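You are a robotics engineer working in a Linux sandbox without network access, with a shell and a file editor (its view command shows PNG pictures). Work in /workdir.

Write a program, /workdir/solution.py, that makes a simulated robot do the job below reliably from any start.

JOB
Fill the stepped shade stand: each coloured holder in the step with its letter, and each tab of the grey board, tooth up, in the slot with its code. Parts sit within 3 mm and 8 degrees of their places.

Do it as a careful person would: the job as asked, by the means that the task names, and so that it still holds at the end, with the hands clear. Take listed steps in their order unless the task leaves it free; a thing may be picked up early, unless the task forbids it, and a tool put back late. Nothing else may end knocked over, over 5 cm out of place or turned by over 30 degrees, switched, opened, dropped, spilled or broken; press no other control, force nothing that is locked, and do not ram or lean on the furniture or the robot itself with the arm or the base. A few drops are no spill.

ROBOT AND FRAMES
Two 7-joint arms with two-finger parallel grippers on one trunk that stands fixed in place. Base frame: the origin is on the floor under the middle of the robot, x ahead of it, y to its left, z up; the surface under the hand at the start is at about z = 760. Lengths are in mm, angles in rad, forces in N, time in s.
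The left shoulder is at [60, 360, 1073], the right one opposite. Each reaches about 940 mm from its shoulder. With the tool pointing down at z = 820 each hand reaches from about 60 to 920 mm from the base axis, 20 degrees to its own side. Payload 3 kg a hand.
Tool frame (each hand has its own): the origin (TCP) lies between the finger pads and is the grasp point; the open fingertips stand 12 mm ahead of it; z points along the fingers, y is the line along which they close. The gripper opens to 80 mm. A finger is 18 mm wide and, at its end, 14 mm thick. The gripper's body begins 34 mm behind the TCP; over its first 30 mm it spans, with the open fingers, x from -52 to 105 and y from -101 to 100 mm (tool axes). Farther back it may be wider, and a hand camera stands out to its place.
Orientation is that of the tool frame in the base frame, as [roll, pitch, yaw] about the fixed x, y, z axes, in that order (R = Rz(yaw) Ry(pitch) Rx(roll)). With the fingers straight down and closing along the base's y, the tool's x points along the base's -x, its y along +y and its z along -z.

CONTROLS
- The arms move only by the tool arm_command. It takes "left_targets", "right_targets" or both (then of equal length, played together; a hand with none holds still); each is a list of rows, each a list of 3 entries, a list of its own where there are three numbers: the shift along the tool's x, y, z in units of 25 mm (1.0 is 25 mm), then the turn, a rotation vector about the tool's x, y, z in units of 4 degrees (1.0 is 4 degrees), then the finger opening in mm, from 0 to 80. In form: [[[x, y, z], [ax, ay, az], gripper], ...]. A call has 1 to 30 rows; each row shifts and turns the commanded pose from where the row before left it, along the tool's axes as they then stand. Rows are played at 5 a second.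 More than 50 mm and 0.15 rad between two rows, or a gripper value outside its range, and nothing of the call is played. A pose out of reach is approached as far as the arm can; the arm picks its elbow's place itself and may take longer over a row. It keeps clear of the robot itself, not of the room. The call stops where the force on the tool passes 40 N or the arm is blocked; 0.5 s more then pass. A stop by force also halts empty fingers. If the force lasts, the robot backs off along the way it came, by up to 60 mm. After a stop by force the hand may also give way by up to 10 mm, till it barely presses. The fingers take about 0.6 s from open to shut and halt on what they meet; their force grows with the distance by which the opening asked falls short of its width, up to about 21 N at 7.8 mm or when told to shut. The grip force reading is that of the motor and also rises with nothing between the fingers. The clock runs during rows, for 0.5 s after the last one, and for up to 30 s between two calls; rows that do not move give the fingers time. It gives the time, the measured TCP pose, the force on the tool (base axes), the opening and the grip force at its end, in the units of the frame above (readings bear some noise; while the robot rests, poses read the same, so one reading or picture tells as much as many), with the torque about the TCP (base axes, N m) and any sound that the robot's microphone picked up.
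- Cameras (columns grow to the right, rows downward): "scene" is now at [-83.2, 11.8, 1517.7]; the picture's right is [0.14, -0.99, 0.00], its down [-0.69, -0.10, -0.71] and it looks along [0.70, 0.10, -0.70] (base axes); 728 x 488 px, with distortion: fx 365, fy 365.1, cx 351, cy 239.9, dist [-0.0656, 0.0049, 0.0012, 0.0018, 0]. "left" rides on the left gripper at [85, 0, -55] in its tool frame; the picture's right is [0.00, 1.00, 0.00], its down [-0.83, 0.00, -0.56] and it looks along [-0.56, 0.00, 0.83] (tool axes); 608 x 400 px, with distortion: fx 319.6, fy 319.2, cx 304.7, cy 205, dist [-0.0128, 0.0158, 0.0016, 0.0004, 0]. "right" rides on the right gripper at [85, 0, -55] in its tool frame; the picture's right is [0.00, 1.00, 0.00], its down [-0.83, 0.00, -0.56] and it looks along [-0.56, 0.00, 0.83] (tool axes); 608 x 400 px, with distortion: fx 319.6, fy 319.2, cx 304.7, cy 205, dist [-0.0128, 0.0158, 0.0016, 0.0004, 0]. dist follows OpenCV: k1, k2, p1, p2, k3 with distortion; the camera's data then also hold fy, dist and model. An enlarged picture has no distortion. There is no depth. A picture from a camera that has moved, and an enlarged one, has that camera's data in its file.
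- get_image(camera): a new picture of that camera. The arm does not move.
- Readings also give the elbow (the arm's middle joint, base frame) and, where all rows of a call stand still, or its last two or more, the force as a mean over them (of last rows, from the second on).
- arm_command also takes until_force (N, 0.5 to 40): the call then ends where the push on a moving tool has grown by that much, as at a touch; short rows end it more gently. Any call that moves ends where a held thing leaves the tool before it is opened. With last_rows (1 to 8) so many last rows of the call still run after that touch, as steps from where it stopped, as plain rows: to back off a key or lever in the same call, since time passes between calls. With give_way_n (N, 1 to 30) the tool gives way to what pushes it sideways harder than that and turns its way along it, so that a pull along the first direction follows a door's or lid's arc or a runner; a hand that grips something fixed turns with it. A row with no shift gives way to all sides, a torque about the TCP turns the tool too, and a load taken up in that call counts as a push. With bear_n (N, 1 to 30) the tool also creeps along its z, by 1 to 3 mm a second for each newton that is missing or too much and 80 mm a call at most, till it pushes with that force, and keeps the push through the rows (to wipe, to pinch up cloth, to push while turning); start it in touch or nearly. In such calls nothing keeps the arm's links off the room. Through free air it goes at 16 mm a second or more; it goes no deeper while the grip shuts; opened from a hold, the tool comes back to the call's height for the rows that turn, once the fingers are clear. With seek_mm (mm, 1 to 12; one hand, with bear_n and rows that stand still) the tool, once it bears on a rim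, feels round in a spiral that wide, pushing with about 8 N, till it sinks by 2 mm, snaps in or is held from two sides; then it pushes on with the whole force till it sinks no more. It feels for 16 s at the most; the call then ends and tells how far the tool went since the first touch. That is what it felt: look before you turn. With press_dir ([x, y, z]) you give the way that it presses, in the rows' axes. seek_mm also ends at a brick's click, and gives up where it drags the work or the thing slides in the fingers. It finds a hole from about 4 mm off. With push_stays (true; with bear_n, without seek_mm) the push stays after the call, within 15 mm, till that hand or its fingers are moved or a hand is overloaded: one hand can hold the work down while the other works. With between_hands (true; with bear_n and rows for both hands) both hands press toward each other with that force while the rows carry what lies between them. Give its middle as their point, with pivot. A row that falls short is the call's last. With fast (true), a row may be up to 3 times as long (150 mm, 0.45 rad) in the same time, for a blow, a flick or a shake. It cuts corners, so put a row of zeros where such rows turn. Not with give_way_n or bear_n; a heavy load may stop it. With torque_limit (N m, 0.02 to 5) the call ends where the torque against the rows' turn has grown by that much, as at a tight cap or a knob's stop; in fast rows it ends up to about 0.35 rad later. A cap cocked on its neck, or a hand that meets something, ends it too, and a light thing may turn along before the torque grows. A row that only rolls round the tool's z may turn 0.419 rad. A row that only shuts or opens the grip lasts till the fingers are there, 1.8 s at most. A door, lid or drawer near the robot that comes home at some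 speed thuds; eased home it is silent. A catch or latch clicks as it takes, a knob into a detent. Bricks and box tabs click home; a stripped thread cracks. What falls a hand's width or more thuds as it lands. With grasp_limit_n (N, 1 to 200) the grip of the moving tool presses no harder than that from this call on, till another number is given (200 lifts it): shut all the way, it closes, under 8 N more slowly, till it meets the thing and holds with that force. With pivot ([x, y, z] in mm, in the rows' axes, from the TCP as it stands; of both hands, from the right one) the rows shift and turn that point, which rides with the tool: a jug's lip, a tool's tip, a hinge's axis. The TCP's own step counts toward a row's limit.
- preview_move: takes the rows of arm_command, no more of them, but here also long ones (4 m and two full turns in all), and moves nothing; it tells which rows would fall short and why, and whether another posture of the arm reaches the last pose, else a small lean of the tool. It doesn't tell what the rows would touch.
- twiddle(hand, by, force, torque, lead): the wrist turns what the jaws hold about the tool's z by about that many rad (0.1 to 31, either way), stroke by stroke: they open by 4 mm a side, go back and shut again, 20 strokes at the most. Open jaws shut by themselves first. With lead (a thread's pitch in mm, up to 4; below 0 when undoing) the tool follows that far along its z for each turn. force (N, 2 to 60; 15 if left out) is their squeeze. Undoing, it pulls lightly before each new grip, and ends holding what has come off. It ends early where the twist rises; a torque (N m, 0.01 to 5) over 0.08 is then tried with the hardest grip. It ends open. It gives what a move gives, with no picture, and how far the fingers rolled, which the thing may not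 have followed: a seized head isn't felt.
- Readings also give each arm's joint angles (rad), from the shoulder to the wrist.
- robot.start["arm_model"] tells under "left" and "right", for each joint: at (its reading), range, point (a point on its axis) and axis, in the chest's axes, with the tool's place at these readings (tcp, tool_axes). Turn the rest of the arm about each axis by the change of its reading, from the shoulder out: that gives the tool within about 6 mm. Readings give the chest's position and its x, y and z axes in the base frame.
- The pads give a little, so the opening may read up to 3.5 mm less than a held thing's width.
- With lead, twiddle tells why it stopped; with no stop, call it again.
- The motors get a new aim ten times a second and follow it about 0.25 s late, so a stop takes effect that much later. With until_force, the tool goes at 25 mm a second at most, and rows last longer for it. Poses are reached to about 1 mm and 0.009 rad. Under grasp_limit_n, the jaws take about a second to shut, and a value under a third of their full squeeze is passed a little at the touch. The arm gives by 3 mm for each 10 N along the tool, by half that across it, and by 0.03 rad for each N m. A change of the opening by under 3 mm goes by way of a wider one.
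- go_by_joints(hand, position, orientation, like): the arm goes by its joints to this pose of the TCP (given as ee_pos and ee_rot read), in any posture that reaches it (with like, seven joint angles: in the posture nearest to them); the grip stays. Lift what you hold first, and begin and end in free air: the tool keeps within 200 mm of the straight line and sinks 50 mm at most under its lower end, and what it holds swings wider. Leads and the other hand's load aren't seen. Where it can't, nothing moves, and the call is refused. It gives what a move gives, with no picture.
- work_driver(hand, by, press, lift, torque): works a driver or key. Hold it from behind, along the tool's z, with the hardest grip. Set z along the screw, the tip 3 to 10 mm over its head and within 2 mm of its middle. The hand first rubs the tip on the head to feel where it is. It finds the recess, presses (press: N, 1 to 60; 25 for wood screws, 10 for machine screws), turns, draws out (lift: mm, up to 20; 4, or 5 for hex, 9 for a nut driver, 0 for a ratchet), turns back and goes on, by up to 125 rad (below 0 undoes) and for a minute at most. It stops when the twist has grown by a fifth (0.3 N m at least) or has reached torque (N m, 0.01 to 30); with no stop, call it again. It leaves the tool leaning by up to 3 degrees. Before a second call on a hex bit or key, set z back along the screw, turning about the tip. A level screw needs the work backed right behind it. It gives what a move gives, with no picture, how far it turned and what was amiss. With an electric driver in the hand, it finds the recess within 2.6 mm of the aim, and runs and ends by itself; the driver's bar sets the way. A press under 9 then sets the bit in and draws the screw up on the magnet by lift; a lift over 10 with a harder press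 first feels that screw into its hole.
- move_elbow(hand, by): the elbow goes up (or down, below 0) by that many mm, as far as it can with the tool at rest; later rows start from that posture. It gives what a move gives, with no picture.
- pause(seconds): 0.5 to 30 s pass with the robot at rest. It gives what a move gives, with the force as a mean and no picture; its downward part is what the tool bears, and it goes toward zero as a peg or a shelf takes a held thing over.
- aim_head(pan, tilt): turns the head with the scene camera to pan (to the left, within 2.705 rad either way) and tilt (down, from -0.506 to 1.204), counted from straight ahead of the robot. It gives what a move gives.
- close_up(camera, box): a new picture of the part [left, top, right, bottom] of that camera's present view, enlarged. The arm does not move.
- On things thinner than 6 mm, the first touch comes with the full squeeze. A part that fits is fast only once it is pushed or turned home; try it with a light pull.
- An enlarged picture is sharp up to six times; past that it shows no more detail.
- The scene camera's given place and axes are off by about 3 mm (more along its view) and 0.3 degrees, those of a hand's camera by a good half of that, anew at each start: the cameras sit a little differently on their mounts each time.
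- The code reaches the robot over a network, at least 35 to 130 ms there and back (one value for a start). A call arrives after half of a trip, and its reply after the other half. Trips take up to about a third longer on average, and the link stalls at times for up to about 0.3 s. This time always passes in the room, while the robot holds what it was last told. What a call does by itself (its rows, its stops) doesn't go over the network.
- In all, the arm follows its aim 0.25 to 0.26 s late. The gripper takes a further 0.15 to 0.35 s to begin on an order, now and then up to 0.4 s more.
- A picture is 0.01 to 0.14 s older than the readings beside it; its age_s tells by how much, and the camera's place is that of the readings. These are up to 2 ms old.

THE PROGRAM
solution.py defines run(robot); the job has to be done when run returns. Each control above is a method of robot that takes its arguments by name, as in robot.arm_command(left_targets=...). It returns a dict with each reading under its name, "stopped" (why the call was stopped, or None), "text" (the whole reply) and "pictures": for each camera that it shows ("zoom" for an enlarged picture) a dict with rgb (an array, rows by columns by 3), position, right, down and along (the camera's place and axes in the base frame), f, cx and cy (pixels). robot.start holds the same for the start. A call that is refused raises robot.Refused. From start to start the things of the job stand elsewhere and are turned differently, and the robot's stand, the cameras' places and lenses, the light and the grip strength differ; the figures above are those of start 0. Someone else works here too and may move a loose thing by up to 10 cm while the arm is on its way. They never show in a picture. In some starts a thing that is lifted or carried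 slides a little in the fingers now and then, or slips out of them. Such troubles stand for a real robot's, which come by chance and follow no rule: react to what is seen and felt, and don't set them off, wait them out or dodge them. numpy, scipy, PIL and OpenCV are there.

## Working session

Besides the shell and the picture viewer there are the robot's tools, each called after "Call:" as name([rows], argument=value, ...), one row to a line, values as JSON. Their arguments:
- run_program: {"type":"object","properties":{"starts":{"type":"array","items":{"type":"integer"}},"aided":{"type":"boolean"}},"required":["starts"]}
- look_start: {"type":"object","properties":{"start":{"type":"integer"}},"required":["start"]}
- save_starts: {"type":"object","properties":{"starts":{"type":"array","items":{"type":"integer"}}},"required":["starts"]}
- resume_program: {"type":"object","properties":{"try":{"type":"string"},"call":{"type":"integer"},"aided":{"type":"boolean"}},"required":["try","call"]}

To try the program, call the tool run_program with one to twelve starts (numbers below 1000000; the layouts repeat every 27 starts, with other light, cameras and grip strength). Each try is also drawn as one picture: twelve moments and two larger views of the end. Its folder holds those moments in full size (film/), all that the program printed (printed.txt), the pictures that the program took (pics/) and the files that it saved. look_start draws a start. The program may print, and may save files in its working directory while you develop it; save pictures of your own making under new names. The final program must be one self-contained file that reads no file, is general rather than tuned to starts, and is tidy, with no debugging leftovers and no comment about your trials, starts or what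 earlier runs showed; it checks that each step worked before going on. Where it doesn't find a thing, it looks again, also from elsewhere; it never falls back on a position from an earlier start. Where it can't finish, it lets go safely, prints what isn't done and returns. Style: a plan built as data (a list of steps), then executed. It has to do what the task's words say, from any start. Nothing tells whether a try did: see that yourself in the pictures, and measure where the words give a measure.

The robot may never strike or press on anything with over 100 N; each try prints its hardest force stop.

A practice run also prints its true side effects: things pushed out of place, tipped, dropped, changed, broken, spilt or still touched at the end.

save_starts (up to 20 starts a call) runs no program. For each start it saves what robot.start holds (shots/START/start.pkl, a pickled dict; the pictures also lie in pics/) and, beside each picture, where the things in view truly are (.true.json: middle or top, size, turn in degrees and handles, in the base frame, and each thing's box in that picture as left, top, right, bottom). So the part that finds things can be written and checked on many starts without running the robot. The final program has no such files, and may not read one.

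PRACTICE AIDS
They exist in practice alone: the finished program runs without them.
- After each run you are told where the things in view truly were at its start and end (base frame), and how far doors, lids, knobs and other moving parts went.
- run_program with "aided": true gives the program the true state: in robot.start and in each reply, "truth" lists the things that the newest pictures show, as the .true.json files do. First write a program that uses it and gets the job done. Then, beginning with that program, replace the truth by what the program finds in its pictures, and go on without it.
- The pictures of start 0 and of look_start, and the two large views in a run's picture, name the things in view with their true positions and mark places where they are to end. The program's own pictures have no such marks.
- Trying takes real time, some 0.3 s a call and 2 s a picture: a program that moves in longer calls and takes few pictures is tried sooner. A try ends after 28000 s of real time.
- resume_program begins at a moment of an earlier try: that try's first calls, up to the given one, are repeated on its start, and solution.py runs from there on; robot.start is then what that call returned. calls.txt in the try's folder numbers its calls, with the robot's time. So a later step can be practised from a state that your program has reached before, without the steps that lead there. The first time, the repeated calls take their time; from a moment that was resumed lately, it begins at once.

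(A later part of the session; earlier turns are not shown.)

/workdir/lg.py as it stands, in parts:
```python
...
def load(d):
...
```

```bash
cd /workdir && cat src/2_vision.py
```

```text
# ---------------------------------------------------------------------------- pictures

class Lens:
    """A camera's plain picture data, and its true seat as seen from its given one."""

    def __init__(self, picture):
        self.size = np.array(picture["rgb"].shape[1::-1])
        self.focal, self.middle = picture["f"], np.array([picture["cx"], picture["cy"]])
        self.seat = np.eye(4)

    def box_around(self, camera, points):
        """The part of the camera's view that holds the points, in its own proportions."""
        if points is None:
            return [0, 0, *self.size.tolist()]
        local = place(inv(camera), points)
        pixels = local[:, :2] / np.maximum(local[:, 2:], 10) * self.focal + self.middle
        low, high = np.clip(pixels.min(0), 0, self.size), np.clip(pixels.max(0), 0, self.size)
        half = self.size / 2 * np.clip(((high - low + 8) / self.size).max(), 1 / 6, 1)
        middle = np.clip((low + high) / 2, half, self.size - half)
        return [int(value) for value in np.r_[middle - half, middle + half]]


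def camera_frame(picture):
    return frame_of(picture["position"], [picture[k] for k in ("right", "down", "along")])


def blocked(points, eye, solids):
    """Which points are hidden from the eye by any of the (frame, boxes) solids."""
    hidden = np.zeros(len(points), bool)
    for frame, boxes in solids:
        local = place(inv(frame), points)
        rays = place(inv(frame), eye) - local + 1e-9
        rays /= norm(rays, axis=1, keepdims=True)
        a = (boxes[:, None, 0] + 0.3 - local) / rays
        b = (boxes[:, None, 1] - 0.3 - local) / rays
        hidden |= (np.maximum(a, b).min(2) > np.maximum(np.minimum(a, b).max(2), 0.5)).any(0)
    return hidden


class View:
    """An enlarged (so undistorted) picture, with the solids that may hide things in it."""

    def __init__(self, picture, lens, given, solids=()):
        self.rgb = picture["rgb"].astype(np.float32)
        self.tone = cv2.GaussianBlur(16 * np.sqrt(self.rgb + 12), (0, 0), 0.7)
        self.given, self.lens, self.solids = given, lens, list(solids)
        self.focal, self.middle = picture["f"], np.array([picture["cx"], picture["cy"]])

    @property
    def frame(self):
        return self.given @ self.lens.seat

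    @property
    def eye(self):
        return self.frame[:3, 3]

    def project(self, points):
        local = place(inv(self.frame), points)
        return local[..., :2] / np.maximum(local[..., 2:], 1) * self.focal + self.middle

    def pixels_per_mm(self, point):
        return self.focal / norm(point - self.eye)

    def inside(self, pixels, margin=4):
        size = np.array(self.rgb.shape[1::-1])
        return ((pixels > margin) & (pixels < size - 1 - margin)).all(-1)

    def shows(self, points, solids=()):
        seen = self.inside(self.project(points))
        seen[seen] = ~blocked(points[seen], self.eye, self.solids + list(solids))
        return seen

    def covered(self):
        """Which pixels are taken up by the solids, or nearly so."""
        mask = np.zeros(self.rgb.shape[:2], np.uint8)
        for frame, boxes in self.solids:
            for box in boxes:
                corners = self.project(place(frame, list(itertools.product(*box.T))))
                cv2.fillConvexPoly(mask, cv2.convexHull(np.int32(corners)), 1)
        return cv2.dilate(mask, np.ones((25, 25))) > 0

    def read(self, points, image=None):
        """The image values at a two-dimensional array of points."""
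        return sample(self.rgb if image is None else image, self.project(points))

    def edge_points(self, shape, frame):
        """The shape's visible edge points, their pixels and the edges' directions there."""
        points = place(frame, shape.points)
        pixels = self.project(points)
        along = self.project(points + shape.tangents @ frame[:3, :3].T) - pixels
        length = norm(along, axis=1)
        seen = self.shows(points, [(frame, shape.boxes)])
        seen &= length > 0.25 * self.pixels_per_mm(frame[:3, 3])
        return points[seen], pixels[seen], along[seen] / length[seen, None]


def sample(image, pixels):
    pixels = pixels.astype(np.float32)
    return cv2.remap(image, pixels[..., 0], pixels[..., 1], cv2.INTER_LINEAR,
                     borderMode=cv2.BORDER_REPLICATE)


def across(along):
    return np.c_[-along[:, 1], along[:, 0]]


# ---------------------------------------------------------------------------- fitting shapes

Fit = namedtuple("Fit", "frame support")
EDGE_CONTRAST = 4.0


def nearest_edges(view, pixels, along, reach):
    """How far across each edge point the picture shows an edge (NaN where it shows none)."""
    steps = np.arange(-reach - 1, reach + 1.01, 0.5)
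    lines = pixels[:, None] + steps[None, :, None] * across(along)[:, None]
    profile = np.mean([sample(view.tone, lines + k * along[:, None]) for k in range(-2, 3)], 0)
    slope, steps = norm(profile[:, 2:] - profile[:, :-2], axis=2), steps[2:-2]
    before, here, after = slope[:, :-2], slope[:, 1:-1], slope[:, 2:]
    peaks = (here >= after) & (here > before) & (here > EDGE_CONTRAST)
    merit = peaks * np.sqrt(here) * np.exp(-(steps / reach) ** 2)
    best = np.arange(len(pixels)), merit.argmax(1)
    bend = np.minimum((before - 2 * here + after)[best], -1e-6)
    return np.where(peaks[best], steps[best[1]] + 0.25 * (before - after)[best] / bend, np.nan)


def fit_shape(shape, frame, views, doubt, reaches=(2.0, 1.2, 0.8)):
    """Moves the shape onto the edges in the views; support is the share of edges then found.

    doubt says how far it may move: mm along and degrees about its own axes. reaches are the
    search distances of the rounds, in mm.
    """
    doubt = np.r_[doubt[:3], np.radians(doubt[3:])]
    moved = np.zeros(6)
    for reach in np.repeat(reaches, 2):
        normal, pull = np.diag(doubt ** -2.0), -moved / doubt ** 2
        hits = []
        for view in views:
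            points, pixels, along = view.edge_points(shape, frame)
            if len(points) < 4:
                continue
            scale = view.pixels_per_mm(place(frame, shape.centre))
            window = max(2.0, reach * scale)
            miss = nearest_edges(view, pixels, along, window)
            hits.append(abs(miss) < max(1.0, 0.45 * scale))
            found = ~np.isnan(miss)
            points, miss, normals = points[found], miss[found], across(along[found])
            local = place(inv(view.frame), points)
            in_camera = np.c_[normals, -(normals * local[:, :2]).sum(1) / local[:, 2]]
            in_part = (in_camera * view.focal / local[:, 2:]) @ view.frame[:3, :3].T @ frame[:3, :3]
            rows = np.c_[in_part, np.cross(place(inv(frame), points) - shape.centre, in_part)]
            weight = 1 / (1 + (3 * miss / window) ** 2) ** 2 / max(1.0, len(points) / 60)
            normal += rows.T @ (rows * weight[:, None])
            pull += rows.T @ (miss * weight)
        if not hits:
            return Fit(frame, 0.0)
        step = np.linalg.solve(normal, pull)
        moved += step
        frame = frame @ about(shape.centre, motion_of(step))
    return Fit(frame, np.concatenate(hits).mean())


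def search_shape(shape, frame, view, motions, doubt, blur=0.8, tries=4):
    """Tries the frame moved by each of the motions, and fits the shape from the best few."""
    points, _, along = view.edge_points(shape, frame)
    if len(points) < 4:
        return Fit(frame, 0.0)
    every = max(1, len(points) // 200)
    pixels, (x, y) = view.project(place_all(motions, points[::every])), along[::every].T
    sigma = max(0.8, round(2 * blur * view.pixels_per_mm(place(frame, shape.centre))) / 2)
    xx, xy, yy = np.moveaxis(sample(edge_field(view, sigma), pixels), -1, 0)
    merit = (((xx - yy) * (y * y - x * x) - 4 * xy * x * y) * view.inside(pixels)).sum(1)
    fits = []
    for _ in range(tries):
        best = merit.argmax()
        fits.append(fit_shape(shape, motions[best] @ frame, [view], doubt, blur * np.array((2.2, 1.4, 0.9))))
        merit[norm(pixels - pixels[best], axis=2).mean(1) < 2 * sigma] = -np.inf
    return max(fits, key=lambda fit: fit.support)


@functools.lru_cache(maxsize=4)
def edge_field(view, sigma):
    """The blurred directions of a picture's edges, with weak and strong ones counting alike."""
    dx, dy = (cv2.Sobel(view.tone, cv2.CV_32F, *order) / 8 for order in ((1, 0), (0, 1)))
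    field = np.dstack([(dx * dx).sum(2), (dx * dy).sum(2), (dy * dy).sum(2)])
    field /= (field[..., 0] + field[..., 2] + (1.5 * EDGE_CONTRAST) ** 2)[..., None]
    return cv2.GaussianBlur(field, (0, 0), sigma)


def desk_motions(centre, slides, yaws=(0,), lifts=(0,)):
    """All combinations of shifts along the desk, turns about the centre, and lifts."""
    turns = [about(centre, turn("z", yaw)) for yaw in yaws]
    shifts = [shift(*xyz) for xyz in itertools.product(slides, slides, lifts)]
    return (np.array(shifts)[:, None] @ np.array(turns)[None]).reshape(-1, 4, 4)


# ---------------------------------------------------------------------------- colour and print

HUES = {"A": 5.0, "B": 52.0, "C": 208.0}


def colourfulness(rgb, white, letter):
    """How much each pixel looks like the colour that goes with a letter, from 0 to 1."""
    hue, saturation, value = np.moveaxis(
        cv2.cvtColor((rgb / white * white.mean()).astype(np.float32), cv2.COLOR_RGB2HSV), -1, 0)
    off = abs((hue - HUES[letter] + 180) % 360 - 180)
    width, palest, deepest = {"A": (13, 0.3, 0.8), "B": (14, 0.1, 1.1), "C": (18, 0.14, 0.7)}[letter]
    return (np.clip((width - off) / 5, 0, 1) * np.clip((saturation - palest) / 0.1, 0, 1)
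            * np.clip((deepest - saturation) / 0.1 + 0.5, 0, 1) * np.clip(value / 15 - 1.5, 0, 1))


def colour_letter_costs(colour, white):
    """How far a colour's hue lies from that of each letter, in degrees."""
    hue = cv2.cvtColor(np.float32([[colour / white]]), cv2.COLOR_RGB2HSV)[0, 0, 0]
    return np.array([abs((hue - HUES[letter] + 180) % 360 - 180) for letter in LETTERS])


def likeness(a, b):
    a, b = a - a.mean(), b - b.mean()
    return float((a * b).sum() / (norm(a) * norm(b) + 1e-6))


def facing(view, frame, face):
    """The cosine of the angle at which the camera sees a face."""
    ray = view.eye - place(frame, face.middle)
    return frame[:3, :3] @ np.cross(face.right, face.up) @ ray / norm(ray)


def print_match(letter, frame, view):
    """How well the holder's print, and its blank faces, agree with the view; 1 is best."""
    total = weights = 0.0
    for face, ink in HOLDER_FACES[letter]:
        weight = facing(view, frame, face)
        points = place(frame, face_points(face))
        seen = view.shows(points[::2, ::2].reshape(-1, 3)) if weight > 0.25 else np.zeros(1)
        if seen.mean() < 0.2:
            continue
        blur = PRINT_SCALE * max(0.4, 0.8 / view.pixels_per_mm(frame[:3, 3]))
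        shade, ink = (
            (cv2.GaussianBlur(image, (0, 0), blur) - cv2.GaussianBlur(image, (0, 0), 20))[::2, ::2]
            .ravel()[seen] for image in (np.log(view.read(points).mean(2) + 8), ink))
        match = likeness(-shade, ink) if ink.any() else 0.7 - min(1.2, shade.std() / 0.12)
        total += match * weight * seen.sum()
        weights += weight * seen.sum()
    return total / weights if weights else 0.0


def code_matches(frame, view, white):
    """How well a tab's print and colour band agree with each of the codes."""
    side = 1 if facing(view, frame, tab_face(1, TAB_CODE_Z, 15)) > 0 else -1
    wide = tab_face(side, TAB_CODE_Z, 15)._replace(height=10)
    dark = -view.read(place(frame, face_points(wide))).mean(2)
    band = tab_face(side, np.mean(TAB_BAND), 4)._replace(height=6)
    colour = np.median(view.read(place(frame, face_points(band))).reshape(-1, 3), 0)
    hue_cost = dict(zip(LETTERS, np.minimum(colour_letter_costs(colour, white) / 100, 0.3)))
    return np.array([
        cv2.matchTemplate(dark, cv2.GaussianBlur(TAB_INK[code], (0, 0), 1.2),
                          cv2.TM_CCOEFF_NORMED).max() - hue_cost[code[0]] for code in CODES])


# ---------------------------------------------------------------------------- searching the desk

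class Chart:
    """A grid over the desk, onto which pictures are laid flat."""

    def __init__(self, middle, half_x, half_y, step):
        self.step = step
        self.xy = np.stack(np.meshgrid(middle[0] + spread(half_x, step),
                                       middle[1] + spread(half_y, step), indexing="ij"), -1)

    def at(self, z):
        return np.dstack([self.xy, np.full(self.xy.shape[:2], z)])

    def cells(self, points):
        return np.rint((points[..., :2] - self.xy[0, 0]) / self.step).astype(np.int32)

    def value(self, image, points, outside):
        """The image's values under the points."""
        i, j = np.moveaxis(self.cells(points), -1, 0)
        within = (i >= 0) & (j >= 0) & (i < image.shape[0]) & (j < image.shape[1])
        return np.where(within, image[i * within, j * within], outside)

    def oblong(self, yaw, half, size, offset=0.0):
        """A turned rectangle, drawn on a small square of the grid."""
        x, y = np.meshgrid(*[spread(size, self.step)] * 2, indexing="ij")
        c, s = np.cos(np.radians(yaw)), np.sin(np.radians(yaw))
        return np.float32((abs(c * x + s * y - offset) <= half[0]) & (abs(c * y - s * x) <= half[1]))

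    def peaks(self, merits, yaws, count, apart):
        """The best (merit, x, y, yaw) of one merit image per yaw, no two close together."""
        best, which = np.max(merits, 0), np.argmax(merits, 0)
        found = []
        for _ in range(count):
            cell = np.unravel_index(best.argmax(), best.shape)
            found.append((best[cell], *self.xy[cell], yaws[which[cell]]))
            best[norm(self.xy - self.xy[cell], axis=2) < apart] = -np.inf
        return found


def mean_under(image, mask):
    return cv2.filter2D(image, -1, mask / mask.sum())


def guess_board(view):
    """Likely frames of the board: a grey oblong on the dark desk, with a white one on it."""
    chart = Chart((700, 0), 420, 640, 5.0)
    light = view.read(chart.at(DESK_Z + 14), cv2.GaussianBlur(np.log(view.rgb.min(2) + 25), (0, 0), 1))
    yaws = spread(45, 3)
    merits = []
    for yaw in yaws:
        window = chart.oblong(yaw, np.add(BOARD_HALF, 28), 270)
        pattern = chart.oblong(yaw, BOARD_HALF, 270) + chart.oblong(yaw, (62, 68), 270, STEPS[1][0])
        pattern = (pattern - pattern.sum() / window.sum()) * window
        variance = mean_under(light ** 2, window) - mean_under(light, window) ** 2
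        merits.append(cv2.filter2D(light, -1, pattern / norm(pattern))
                      / np.sqrt(window.sum() * (np.maximum(variance, 0) + 0.05)))
    return [shift(x, y, DESK_Z + BOARD_THICKNESS) @ turn("z", yaw)
            for _, x, y, yaw in chart.peaks(merits, yaws, 3, 80)]


def fit_board(guess, view):
    """The board near a guess, as far as one view from afar can tell."""
    motions = desk_motions(guess[:3, 3], spread(24, 3), spread(20, 2))
    return search_shape(BOARD, guess, view, motions, (10, 10, 0.1, 0.01, 0.01, 3), blur=1.6)


def refit_board(board, view):
    """The board as one close view shows it, starting from a frame that is nearly right."""
    motions = desk_motions(board[:3, 3], spread(18, 1.5), lifts=spread(4, 2))
    return search_shape(BOARD, board, view, motions, (4, 4, 4, 0.5, 0.5, 1))


def calibrate(board, views):
    """The board frame on which the views agree; their cameras' seats are corrected to it."""
    lenses = list({id(view.lens): view.lens for view in views}.values())
    doubt = np.array([20, 20, 0.7, 0.001, 0.001, 0.05] + [2, 2, 2.5, 0.004, 0.004, 0.004] * len(lenses))
    sightings = []
    for view in views:
        fit = refit_board(board, view)
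        if fit.support > 0.6:
            points, pixels, _ = view.edge_points(BOARD, fit.frame)
            sightings.append((view, place(inv(fit.frame), points[::8]), pixels[::8]))
    if any(sum(view.lens is lens for view, _, _ in sightings) < 3 for lens in lenses):
        raise Trouble("the hand cameras did not see the stand well enough")

    def misses(values):
        motions = [motion_of(six) for six in (values * doubt).reshape(-1, 6)]
        for lens, seat in zip(lenses, motions[1:]):
            lens.seat = seat
        return np.concatenate([0.3 * values] + [
            (view.project(place(board @ motions[0], points)) - pixels).ravel()
            for view, points, pixels in sightings])

    values = least_squares(misses, np.zeros(len(doubt)), loss="soft_l1", f_scale=0.7).x
    if np.median(abs(misses(values))) > 1.2:
        raise Trouble("the views of the stand do not agree")
    note("calibrated", len(sightings), np.median(abs(misses(values))), values * doubt)
    return board @ motion_of((values * doubt)[:6])


def board_white(view, board):
    """The colour that the grey board has in a view."""
    spots = np.array([[(x, y, 0) for y in spread(190, 10)] for x in (-85, -65, -45, -25, 90)])
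    points = place(board, spots)
    seen = view.shows(points.reshape(-1, 3), [(board, BOARD.boxes)])
    return np.median(view.read(points).reshape(-1, 3)[seen], 0) if seen.sum() > 10 else None


def step_letters(view, board, white):
    """The letter of each step, from the front one back, or None if they are not all clear."""
    costs = []
    for x, z in STEPS:
        rims = [[(x + dx, y + dy, z) for dx in spread(6, 1) for dy in (-5, 5)]
                for y in (-LETTER_PATCH_Y, LETTER_PATCH_Y)]
        colours = view.read(place(board, rims)).reshape(-1, 3) / white
        vivid = colours[np.argsort(np.ptp(colours, axis=1))[-16:]]
        costs.append(colour_letter_costs(vivid.mean(0) * white, white))
    rows, columns = linear_sum_assignment(costs)
    return [LETTERS[k] for k in columns] if np.array(costs)[rows, columns].max() < 25 else None


def guess_holder(letter, view, white, middle):
    """Likely places (merit, x, y, yaw) of a holder: bars of its colour and size."""
    chart = Chart(middle, 330, 560, 3.0)
    points = chart.at(DESK_Z + 18)
    colour = cv2.morphologyEx(colourfulness(view.rgb, white, letter), cv2.MORPH_CLOSE, np.ones((3, 3)))
    flat = view.read(points, colour) * view.inside(view.project(points)).astype(np.float32)
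    yaws = np.arange(0, 180, 6)
    merits = [mean_under(flat, chart.oblong(yaw, (12, 48), 90))
              - 1.5 * mean_under(flat, chart.oblong(yaw, (38, 78), 90) - chart.oblong(yaw, (25, 63), 90))
              for yaw in yaws]
    return [peak for peak in chart.peaks(merits, yaws, 3, 60) if peak[0] > 0.2]


# How a holder can lie: its roll about its long axis, and the height of its middle.
HOLDER_RESTS = [(0, 12.0), (59, 13.4), (-59, 13.4), (90, 12.0), (-90, 12.0), (180, 12.0)]
HOLDER_DOUBT = (5, 5, 5, 8, 6, 6)


def refit_holder(letter, frame, view, reach=6.0, doubt=HOLDER_DOUBT):
    """The holder near a frame; the support counts its edges and its print alike."""
    motions = desk_motions(place(frame, HOLDER.centre), spread(reach, 1.5), spread(reach, 3), (-3, 0, 3))
    fit = search_shape(HOLDER, frame, view, motions, doubt, blur=1.0, tries=3)
    return Fit(fit.frame, (fit.support + print_match(letter, fit.frame, view)) / 2)


def fit_holder(letter, x, y, yaw, view):
    """The holder near a guess, whichever way it lies."""
    fits = []
    for (roll, height), flip in itertools.product(HOLDER_RESTS, (0, 180)):
        frame = shift(x, y, DESK_Z + 3 + height) @ turn("z", yaw + flip) @ turn("y", roll)
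        fits.append(refit_holder(letter, frame @ shift(*-HOLDER.centre), view, reach=12))
    fits.sort(key=lambda fit: -fit.support)
    note("rests", [round(float(f.support), 2) for f in fits])
    return max((refit_holder(letter, fit.frame, view, reach=3) for fit in fits[:3]),
               key=lambda fit: fit.support)


TALLEST = 250.0


def bare_ground(view, ground, board):
    """Which pixels show only the dark desk or the grey board; ground is a grid over the desk."""
    rgb = cv2.GaussianBlur(view.rgb, (0, 0), 1.0)
    colours = view.read(ground, rgb)[view.inside(view.project(ground))]
    relative = (rgb + 6) / (np.percentile(colours, 35, axis=0) + 6)
    grey = relative.max(2) < 1.3 * relative.min(2)
    on_board = np.zeros(grey.shape, np.uint8)
    rim = view.project(place(board, skin(block(*np.add(BOARD_HALF, 5), 0, 0), 10)))
    if view.inside(rim, -50).any():
        cv2.fillConvexPoly(on_board, cv2.convexHull(np.int32(rim[view.inside(rim, -50)])), 1)
    return np.float32(grey & ((relative.max(2) < 1.9) | (on_board > 0)))


def clutter_heights(chart, views, board):
    """How high things stand over the desk at each place of the chart.

    Space is empty where any view sees bare ground through it. What is left counts as a thing,
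    and not as a flat bright patch, if it hides ground that another view shows to be bare.
    """
    ground = chart.at(DESK_Z)
    masks = [bare_ground(view, ground, board) for view in views]
    masks = [np.where(view.covered(), 0, 2 * cv2.erode(mask, np.ones((3, 3))) - 1).astype(np.float32)
             for view, mask in zip(views, masks)]

    def sights(points):
        """For each view: 1 where it sees bare ground through a point, -1 something else, 0 nothing."""
        return np.rint([view.read(points, mask) * view.inside(view.project(points))
                        for view, mask in zip(views, masks)])

    seen = sights(ground)
    open_ground, standing = (seen > 0).any(0), (seen == 0).all(0)
    supported = np.ones(standing.shape, bool)
    heights = np.zeros(standing.shape, np.float32)
    for height in np.arange(24, TALLEST, 9.0):
        points = chart.at(DESK_Z + height)
        seen = sights(points)
        behind = [points + (points - view.eye) * height / (view.eye[2] - DESK_Z - height) for view in views]
        hiding = ((seen < 0) & chart.value(open_ground, np.array(behind), False)).sum(0)
        supported = ndimage.binary_dilation(supported) & ~(seen > 0).any(0)
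        standing = ndimage.binary_opening((standing | (hiding >= 2)) & supported, np.ones((2, 2)))
        heights[standing] = height + 9
    return heights
```

```bash
cd /workdir && cat src/3_arms.py && cat dev.py build.py lg.py off.py
```

```text
# ---------------------------------------------------------------------------- the arms

SIDES = {"left": 1, "right": -1}
CAMERA_MOUNT = frame_of((85, 0, -55), [(0, 1, 0), (-0.8275, 0, -0.5614), (-0.5614, 0, 0.8275)])
FINGER_TIP = 12.0
HAND_BOXES = np.array([block(22, 101, -42, -34), block(32, 101, -100, -42), block(12, 18, -75, -35, -42),
                       block(19, 16, -78, -36, 89), block(22, 16, -95, -52, 52)], float)
FINGER_BOXES = np.array([((-9, 0, -6), (9, 14.5, FINGER_TIP)), ((-10, 3, -12), (10, 19, -6)),
                         ((-10, 6, -18), (10, 23, -12)), ((-11, 6, -34), (11, 27.5, -18))], float)
HAND_SKIN = np.vstack([skin(box, 6.0) for box in HAND_BOXES])
FINGER_SKIN = np.vstack([skin(box, 3.0) for box in FINGER_BOXES])
UNDERSIDE = np.array([(np.cos(a) * np.sin(b), np.sin(a) * np.sin(b), -np.cos(b))
                      for b, count in ((0, 1), (0.4, 7), (0.8, 12), (1.2, 16), (1.57, 16))
                      for a in np.arange(count) * 2 * np.pi / count])
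ROW_LIMIT = 30
STRAIGHTEST_ELBOW = 0.68


def both_fingers(points, opening):
    moved = points + (0, opening / 2, 0)
    return np.concatenate([moved, moved * (1, -1, 1)])


def gripper_boxes(opening):
    return np.concatenate([HAND_BOXES, np.sort(both_fingers(FINGER_BOXES, opening), axis=1)])


def viewpoint(target, distance, yaw, tilt):
    """The tool frame from which the hand's camera looks at the target."""
    tool = turn("z", yaw) @ turn("y", tilt) @ DOWN
    return shift(*target - place(tool @ CAMERA_MOUNT, (0, 0, distance))) @ tool


class Kinematics:
    """An arm's joints and bulk. Postures keep the third joint at zero, so the elbow is up."""

    def __init__(self, start, side):
        model = start["arm_model"][side]
        chest = frame_of(start["chest position"], start["chest axes"])
        self.rest, self.limits = np.array(model["at"]), np.array(model["range"])
        self.limits = self.limits + (0.12, -0.12)
        self.limits[3, 0], self.limits[5, 0] = STRAIGHTEST_ELBOW, 0.25
        self.pivots, self.axes = place(chest, model["point"]), model["axis"] @ chest[:3, :3].T
        self.axes /= norm(self.axes, axis=1, keepdims=True)
        self.tool = chest @ frame_of(model["tcp"], model["tool_axes"])
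        self.twists = np.zeros((7, 4, 4))
        self.twists[:, :3, :3] = np.cross(np.eye(3), self.axes[:, None])
        self.twists[:, :3, 3] = np.cross(self.pivots, self.axes)
        wrist = self.pivots[4]
        back = self.axes[4] * np.sign(self.axes[4] @ (self.pivots[3] - wrist))
        inward = -SIDES[side] * self.axes[5]
        self.forearm = np.array([np.r_[wrist + a * back + b * inward, radius] for a, b, radius in (
            (0, 0, 56), (0, 75, 56), (70, 75, 48), (140, 45, 52), (210, 10, 58), (280, 0, 60), (350, 0, 62))])
        self.wrist = np.array([(0, 0, -150, 70), (0, 0, -207, 56), (0, 0, -235, 50)], float)

    def links(self, postures):
        """For each joint, how the link behind it has moved from the rest posture."""
        angles = (postures - self.rest).T[..., None, None]
        twists = self.twists[:, None]
        turns = np.eye(4) + np.sin(angles) * twists + (1 - np.cos(angles)) * (twists @ twists)
        return np.array(list(itertools.accumulate(turns, np.matmul)))

    def tools(self, postures):
        return self.links(postures)[-1] @ self.tool

    def solve(self, goals):
        """A posture for each tool frame, and whether it really gets there."""
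        postures = np.tile((0.0, 0.5, 0.0, 1.6, 0.0, 1.1, 0.0), (len(goals), 1))
        postures[:, 0] = np.arctan2(*(goals[:, :2, 3] - self.pivots[0, :2]).T[::-1]) * self.axes[0, 2]
        left_over = inv(self.tools(postures)) @ goals
        postures[:, 6] = (self.axes[6] @ self.tool[:3, 2]) * np.arctan2(
            left_over[:, 1, 0] - left_over[:, 0, 1], left_over[:, 0, 0] + left_over[:, 1, 1])
        for _ in range(16):
            links = self.links(postures)
            tools = links[-1] @ self.tool
            axes = np.einsum("jnab,jb->nja", links[..., :3, :3], self.axes)
            pivots = np.einsum("jnab,jb->nja", links[..., :3, :], np.c_[self.pivots, np.ones(7)])
            effect = np.dstack([np.cross(axes, tools[:, None, :3, 3] - pivots) / 300, axes])
            effect[:, 2] = 0
            error = np.c_[(goals - tools)[:, :3, 3] / 300,
                          np.cross(tools[:, :3, :3], goals[:, :3, :3], axis=1).sum(2) / 2]
            step = np.linalg.solve(effect @ effect.transpose(0, 2, 1) + 1e-3 * np.eye(7),
                                   effect @ error[..., None])[..., 0]
            postures += step / np.maximum(1, abs(step).max(1, keepdims=True) / 0.4)
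        middle = self.limits.mean(1)
        postures = (postures - middle + np.pi) % (2 * np.pi) - np.pi + middle
        within = ((postures > self.limits[:, 0]) & (postures < self.limits[:, 1])).all(1)
        return postures, within & (abs(self.tools(postures) - goals)[:, :3].max((1, 2)) < 0.1)

    def underside(self, postures):
        """Points on the lower surface of forearm and wrist."""
        links = self.links(postures)
        balls = [place_all(frames, spheres[:, :3])[:, :, None] + spheres[:, 3:, None] * UNDERSIDE
                 for frames, spheres in ((links[4], self.forearm), (links[-1] @ self.tool, self.wrist))]
        return np.concatenate(balls, 1).reshape(len(postures), -1, 3)


class Arm:
    """One arm with its gripper and camera."""

    def __init__(self, robot, side):
        self.robot, self.side = robot, side
        self.model = Kinematics(robot.start, side)
        self.lens = Lens(robot.start["pictures"][side])
        self.read(robot.start)
        self.aim, self.opening = self.pose, 80.0

    def read(self, reply):
        self.pose = shift(*reply[self.side + "_ee_pos"])
        self.pose[:3, :3] = Rotation.from_euler("xyz", reply[self.side + "_ee_rot"]).as_matrix()
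        self.posture = np.array(reply[self.side + "_joint angles"])
        self.width = reply[self.side + "_gripper_width"]
        self.force = np.array(reply[self.side + "_force"])

    def rows_through(self, goals, pace):
        """Rows that lead straight from goal to goal, each with the frame that it ends in."""
        at = self.aim
        for goal in goals:
            distance, angle = gap(at, goal)
            count = int(max(distance / pace, angle / 7.5)) + 1
            stride, twist = (goal - at)[:3, 3] / count, rotation_of(inv(at) @ goal) / count
            for _ in range(count):
                row = [(stride @ at[:3, :3] / 25).tolist(), (np.degrees(twist) / 4).tolist(), self.opening]
                at = shift(*stride) @ at @ spin(twist)
                yield row, at

    def play(self, goals, pace=35.0, wait=0, **options):
        """Moves through the goals and then waits some rows; gives why it stopped early, if it did."""
        steps = list(self.rows_through(list(goals) + [goals[-1]] * wait, pace))
        for first in range(0, len(steps), ROW_LIMIT):
            rows, ends = zip(*steps[first:first + ROW_LIMIT])
            reply = self.robot.arm_command(**{self.side + "_targets": list(rows)}, **options)
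            self.read(reply)
            distance, angle = gap(self.pose, ends[-1])
            stopped = reply["stopped"] or ("the arm fell short" if distance > 7 or angle > 3 else None)
            self.aim = self.pose if stopped else ends[-1]
            if stopped:
                return stopped
        return None

    def look(self, points=None):
        """A picture from the hand's camera, enlarged around the points if any are given."""
        camera = self.pose @ CAMERA_MOUNT
        picture = self.robot.close_up(camera=self.side, box=self.lens.box_around(camera, points))
        fingers = self.pose, gripper_boxes(self.width)[len(HAND_BOXES):]
        return View(picture["pictures"]["zoom"], self.lens, camera, [fingers])




# ---- development wrapper
import pickle as _pk, time as _tm
class _Spy:
    def __init__(s, robot):
        s._r = robot; s.Refused = robot.Refused; s.start = dict(robot.start); s.n = 0; s.t = s.start.get('t'); s.truth = s.start.get('truth')
        if 'arm_model' not in s.start or 'left' not in s.start.get('pictures', {}):
            base = _pk.loads(_BASE)
            for k in base:
                if k == 'pictures' or k not in s.start: s.start[k] = base[k]
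        s.f = open('log.pkl', 'wb'); s._keep('start', {}, s.start)
    def _keep(s, name, kw, r):
        r = dict(r)
        if r.get('pictures'):
            r['pictures'] = {k: dict(p, rgb=cv2.imencode('.png', p['rgb'])[1]) for k, p in r['pictures'].items()}
        _pk.dump((name, kw, r), s.f); s.f.flush()
    def __getattr__(s, name):
        def call(**kw):
            s.n += 1
            try:
                r = getattr(s._r, name)(**kw)
            except s.Refused as e:
                s._keep(name, kw, {'refused': str(e)}); raise
            s._keep(name, kw, r); s.t = r.get('t', s.t); s.reply = r
            return r
        return call
_run = run
_DEV = None
def note(*a):
    line = ' '.join(str(np.round(np.asarray(x, float), 2).tolist()) if isinstance(x, (np.ndarray, float, np.floating)) else str(x) for x in a)
    with open('notes.txt', 'a') as f: f.write(f'[{_DEV.n} t{_DEV.t}] {line}\n')
def run(robot):
    global _DEV
    _DEV = _Spy(robot)
    t = _tm.process_time(); w = _tm.time()
    try:
        _run(_DEV)
    finally:
        note('END cpu', _tm.process_time() - t, 'wall', _tm.time() - w)
import sys,glob,re,pickle,numpy as np
mode=sys.argv[1]
parts=sorted(glob.glob('src/[0-9]*.py'))
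text=''.join(open(p).read() for p in parts)
for extra in sys.argv[2:]: text+='\n\n'+open(extra).read()
if mode=='dev':
    st=pickle.load(open('shots/0/start.pkl','rb'))
    base={k:st[k] for k in ('arm_model','chest position','chest axes')}
    text+='\n_BASE=%r\n'%pickle.dumps(base)+open('dev.py').read()
else:
    text=''.join(l for l in text.splitlines(True) if not re.match(r'\s*note\(',l)).rstrip()+'\n'
open('solution.py','w').write(text)
print(len(text.splitlines()),'lines')
import pickle,cv2,numpy as np,glob,sys
def load(d):
    out=[]
    f=open(d+'/log.pkl','rb')
    while True:
        try: n,kw,r=pickle.load(f)
        except (EOFError,pickle.UnpicklingError): break
        if r.get('pictures'):
            r['pictures']={k:dict(p,rgb=cv2.imdecode(p['rgb'],1)) for k,p in r['pictures'].items()}
        out.append((n,kw,r))
    return out
def montage(path,ims,cols,scale=1,labels=None):
    W,H=int(608*scale),int(400*scale)
    t=[]
    for i,im in enumerate(ims):
        im=np.ascontiguousarray(np.clip(im,0,255).astype(np.uint8))
        if im.ndim==2: im=np.dstack([im]*3)
        k=min(W/im.shape[1],H/im.shape[0]);im=cv2.resize(im,None,fx=k,fy=k,interpolation=cv2.INTER_AREA)
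        c=np.zeros((H,W,3),np.uint8);c[:im.shape[0],:im.shape[1]]=im[:H,:W]
        cv2.putText(c,str(labels[i] if labels else i),(3,14),0,.5,(255,255,0),1);t.append(c)
    while len(t)%cols: t.append(t[0]*0)
    cv2.imwrite(path,np.vstack([np.hstack(t[i:i+cols]) for i in range(0,len(t),cols)])[:,:,::-1])
if __name__=='__main__':
    # lg.py rundir cols scale [call numbers or a:b]
    L=load(sys.argv[1]);sel=[]
    for a in sys.argv[4:]:
        sel+=list(range(*map(int,a.split(':')))) if ':' in a else [int(a)]
    idx=[i for i,(n,kw,r) in enumerate(L) if n in('close_up','get_image') and (not sel or i in sel)]
    montage('v/a.png',[list(L[i][2]['pictures'].values())[0]['rgb'] for i in idx],int(sys.argv[2]),float(sys.argv[3]),idx)
import pickle,json,time,glob,lg,sys
exec(''.join(open(p).read() for p in sorted(glob.glob('src/[0-9]*.py'))))
def note(*a): pass
np.set_printoptions(suppress=True,precision=2,linewidth=170)
def views_of(d):
    L=lg.load(d);st=L[0][2]
    lens={k:Lens(st['pictures'][k]) for k in ('scene','left','right')}
    V={k:[] for k in lens};last=st;A={}
    for i,(n,kw,r) in enumerate(L):
        if 'left_ee_pos' in r: last=r
        if n=='close_up' and 'pictures' in r:
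            k=kw['camera'];sol=[];P=None
            if k!='scene':
                P=shift(*last[k+'_ee_pos']);P[:3,:3]=Rotation.from_euler('xyz',last[k+'_ee_rot']).as_matrix();sol=[(P,gripper_boxes(last[k+'_gripper_width'])[len(HAND_BOXES):])]
            v=View(r['pictures']['zoom'],lens[k],camera_frame(r['pictures']['zoom']) if P is None else P@CAMERA_MOUNT,sol);v.tool=P;v.call=i;v.truth=r.get('truth');V[k].append(v);A[i]=v
    V['all']=A
    return st,lens,V
def true_board(st):
    tabs=np.array([t['centre'] for t in st['truth'] if t['name']=='sample tab']);c=(tabs.min(0)+tabs.max(0))/2-[34,0,28]
    return shift(c[0],c[1],766)
def overlay(v,*pairs,k=2):
    im=cv2.resize(v.rgb,None,fx=k,fy=k,interpolation=cv2.INTER_CUBIC).clip(0,255).astype(np.uint8)
    for (shape,frame),col in zip(pairs,[(0,255,0),(255,0,255),(0,255,255)]*9):
        _,px,_=v.edge_points(shape,frame)
        for p in px: cv2.circle(im,tuple(int(round(x)) for x in (p+.5)*k-.5),1,col,-1)
    return im
```

```bash
cd /workdir && cat exp/e2.py && ls runs/011_start5 runs/011_start5/pics | head -40 && cat runs/011_start5/calls.txt | head -60 && python3 -c "
import pickle,json
st=pickle.load(open('shots/0/start.pkl','rb'))
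print(st.keys())
print(json.dumps(json.load(open('shots/0/pics/000_scene.true.json')),indent=None)[:3000])
"
```

```text
def run(robot):
    arms={s:Arm(robot,s) for s in SIDES}
    tabs=np.array([t['centre'] for t in robot.start['truth'] if t['name']=='sample tab']);c=(tabs.min(0)+tabs.max(0))/2-[34,0,28]
    c[2]=766
    note('board',c)
    def park(s): return shift(360,450*SIDES[s],940)@turn('z',-45*SIDES[s])@DOWN
    for s,a in arms.items():
        p=park(s).copy();p[2,3]=a.pose[2,3]
        note(a.play([p,park(s)],pace=48))
    robot.close_up(camera='scene',box=[0,0,728,488])
    lens=Lens(robot.start['pictures']['scene']);cam=camera_frame(robot.start['pictures']['scene'])
    robot.close_up(camera='scene',box=lens.box_around(cam,place(shift(*c),BOARD.corners*1.3)))
    for s,a in arms.items():
        k=SIDES[s]
        def cam_at(x,y,z,yaw,tilt): return viewpoint(c+(x,k*y,z),0,k*yaw,tilt)
        a.play([raised(a.aim,100)],pace=48)
        for args in [(-230,520,330,-30,0),(-230,300,330,0,0),(-120,120,330,15,10),(70,170,340,-90,45),(130,30,330,-150,35)]:
            g=cam_at(*args)
            note(args,g[:3,3],a.model.solve(g[None])[1],a.play([g],pace=48,wait=1),a.posture)
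            a.look()
        S=c+(32,0,22)
        for yaw,tilt in [(-170,30),(-110,0),(-80,30),(-10,0)]:
            g=viewpoint(S,240,k*yaw,tilt)
            ok=a.model.solve(g[None])[1][0]
            if ok: 
                r=a.play([g],pace=48,wait=1);a.look(place(shift(*c),[(x,y,20) for x in (-30,95) for y in (-120,120)]))
            note(yaw,tilt,g[:3,3],ok,r,a.posture)
        g=viewpoint(c+(34,k*142,30),220,0,-10)
        note(g[:3,3],a.play([g],pace=48,wait=1));a.look(place(shift(*c),[(x,k*y,z) for x in (0,68) for y in (98,186) for z in (0,57)]))
        a.play([shift(-200,0,30)@g,park(s)],pace=48)
runs/011_start5:
calls.txt
film
film.png
fits.pkl
log.pkl
notes.txt
pics
printed.txt
solution.py

runs/011_start5/pics:
000_left.json
000_left.png
000_right.json
000_right.png
000_scene.json
000_scene.png
004_zoom.json
004_zoom.png
005_zoom.json
005_zoom.png
008_zoom.json
008_zoom.png
011_zoom.json
011_zoom.png
013_zoom.json
013_zoom.png
016_zoom.json
016_zoom.png
018_zoom.json
018_zoom.png
020_zoom.json
020_zoom.png
023_zoom.json
023_zoom.png
025_zoom.json
025_zoom.png
028_zoom.json
028_zoom.png
1 2.5 s arm_command
2 5.6 s arm_command
3 5.7 s close_up
4 5.8 s close_up
5 7.1 s arm_command
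6 9.2 s arm_command
7 9.3 s close_up
8 11.0 s arm_command
9 11.1 s close_up
10 12.8 s arm_command
11 12.8 s close_up
12 16.7 s arm_command
13 16.8 s close_up
14 19.4 s arm_command
15 19.5 s close_up
16 21.0 s arm_command
17 21.1 s close_up
18 23.7 s arm_command
19 23.9 s close_up
20 27.5 s arm_command
21 27.6 s close_up
22 29.0 s arm_command
23 29.1 s close_up
24 32.3 s arm_command
25 33.5 s arm_command
26 35.4 s arm_command
27 35.5 s close_up
28 37.2 s arm_command
29 37.2 s close_up
30 38.9 s arm_command
31 39.0 s close_up
32 40.3 s arm_command
33 40.3 s close_up
34 41.2 s arm_command
35 41.3 s close_up
36 42.1 s arm_command
37 42.2 s close_up
38 44.4 s arm_command
39 44.5 s close_up
40 48.2 s arm_command
dict_keys(['stopped', 'text', 't', 'left_ee_pos', 'left_ee_rot', 'left_force', 'left_moment', 'left_gripper_width', 'left_grip_force', 'left_joint angles', 'left_elbow', 'right_ee_pos', 'right_ee_rot', 'right_force', 'right_moment', 'right_gripper_width', 'right_grip_force', 'right_joint angles', 'right_elbow', 'chest position', 'chest axes', 'head pan, tilt', 'pictures', 'arm_model'])
{"time_s": 0.0, "things": [{"name": "sample tab", "centre": [648.0, 252.0, 794.0], "size": [10.0, 7.0, 57.0], "yaw": -90.0, "tilt": 0, "foot_top_z": [766.0, 823.0], "box": [303, 227, 307, 239]}, {"name": "sample tab", "centre": [700.0, 286.0, 794.0], "size": [10.0, 7.0, 57.0], "yaw": -90.0, "tilt": 0, "foot_top_z": [766.0, 823.0], "box": [295, 214, 300, 226]}, {"name": "sample tab", "centre": [648.0, 2.0, 794.0], "size": [10.0, 7.0, 57.0], "yaw": -90.0, "tilt": 0, "foot_top_z": [766.0, 823.0], "box": [389, 236, 394, 248]}, {"name": "sample tab", "centre": [700.0, -32.0, 794.0], "size": [10.0, 7.0, 57.0], "yaw": -90.0, "tilt": 0, "foot_top_z": [766.0, 823.0], "box": [402, 224, 407, 237]},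 {"name": "tab holder", "centre": [636.0, -125.0, 772.0], "size": [100.0, 24.0, 24.0], "yaw": -14.0, "tilt": 0, "foot_top_z": [760.0, 784.0], "box": [427, 241, 444, 271]}, {"name": "sample tab", "centre": [648.0, -66.0, 794.0], "size": [10.0, 7.0, 57.0], "yaw": -90.0, "tilt": 0, "foot_top_z": [766.0, 823.0], "box": [413, 238, 419, 251]}, {"name": "sample tab", "centre": [700.0, 218.0, 794.0], "size": [10.0, 7.0, 57.0], "yaw": -90.0, "tilt": 0, "foot_top_z": [766.0, 823.0], "box": [318, 216, 322, 229]}, {"name": "sample tab", "centre": [700.0, -66.0, 794.0], "size": [10.0, 7.0, 57.0], "yaw": -90.0, "tilt": 0, "foot_top_z": [766.0, 823.0], "box": [414, 226, 419, 238]}, {"name": "sample tab", "centre": [648.0, 286.0, 794.0], "size": [10.0, 7.0, 57.0], "yaw": -90.0, "tilt": 0, "foot_top_z": [766.0, 823.0], "box": [291, 226, 295, 238]}, {"name": "tab holder", "centre": [560.0, 320.0, 777.0], "size": [100.0, 24.0, 24.0], "yaw": 135.0, "tilt": 8, "foot_top_z": [759.0, 795.0], "box": [255, 245, 292, 271]}, {"name": "sample tab", "centre": [700.0, 2.0, 794.0], "size": [10.0, 7.0, 57.0], "yaw": -90.0, "tilt": 0, "foot_top_z": [766.0, 823.0], "box": [391, 223, 395, 235]}, {"name": "sample tab", "centre": [648.0, -32.0, 794.0], "size": [10.0, 7.0, 57.0], "yaw": -90.0, "tilt": 0, "foot_top_z": [766.0, 823.0], "box": [401, 237, 406, 249]}, {"name": "sample tab", "centre": [648.0, 218.0, 794.0], "size": [10.0, 7.0, 57.0], "yaw": -90.0, "tilt": 0, "foot_top_z": [766.0, 823.0], "box": [314, 228, 319, 241]}, {"name": "sample tab", "centre": [700.0, 252.0, 794.0], "size": [10.0, 7.0, 57.0], "yaw": -90.0, "tilt": 0, "foot_top_z": [766.0, 823.0], "box": [307, 215, 311, 228]}, {"name": "tab holder", "centre": [565.0, 110.0, 778.0], "size": [100.0, 24.0, 24.0], "yaw": -90.0, "tilt": 0, "foot_top_z":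 [766.0, 790.0], "box": [330, 257, 368, 272]}, {"name": "pink flask lid", "centre": [688.0, -243.0, 975.0], "size": [73.0, 73.0, 40.0], "yaw": -90.0, "tilt": 0, "foot_top_z": [955.0, 995.0], "box": [479, 176, 513, 206]}]}
```

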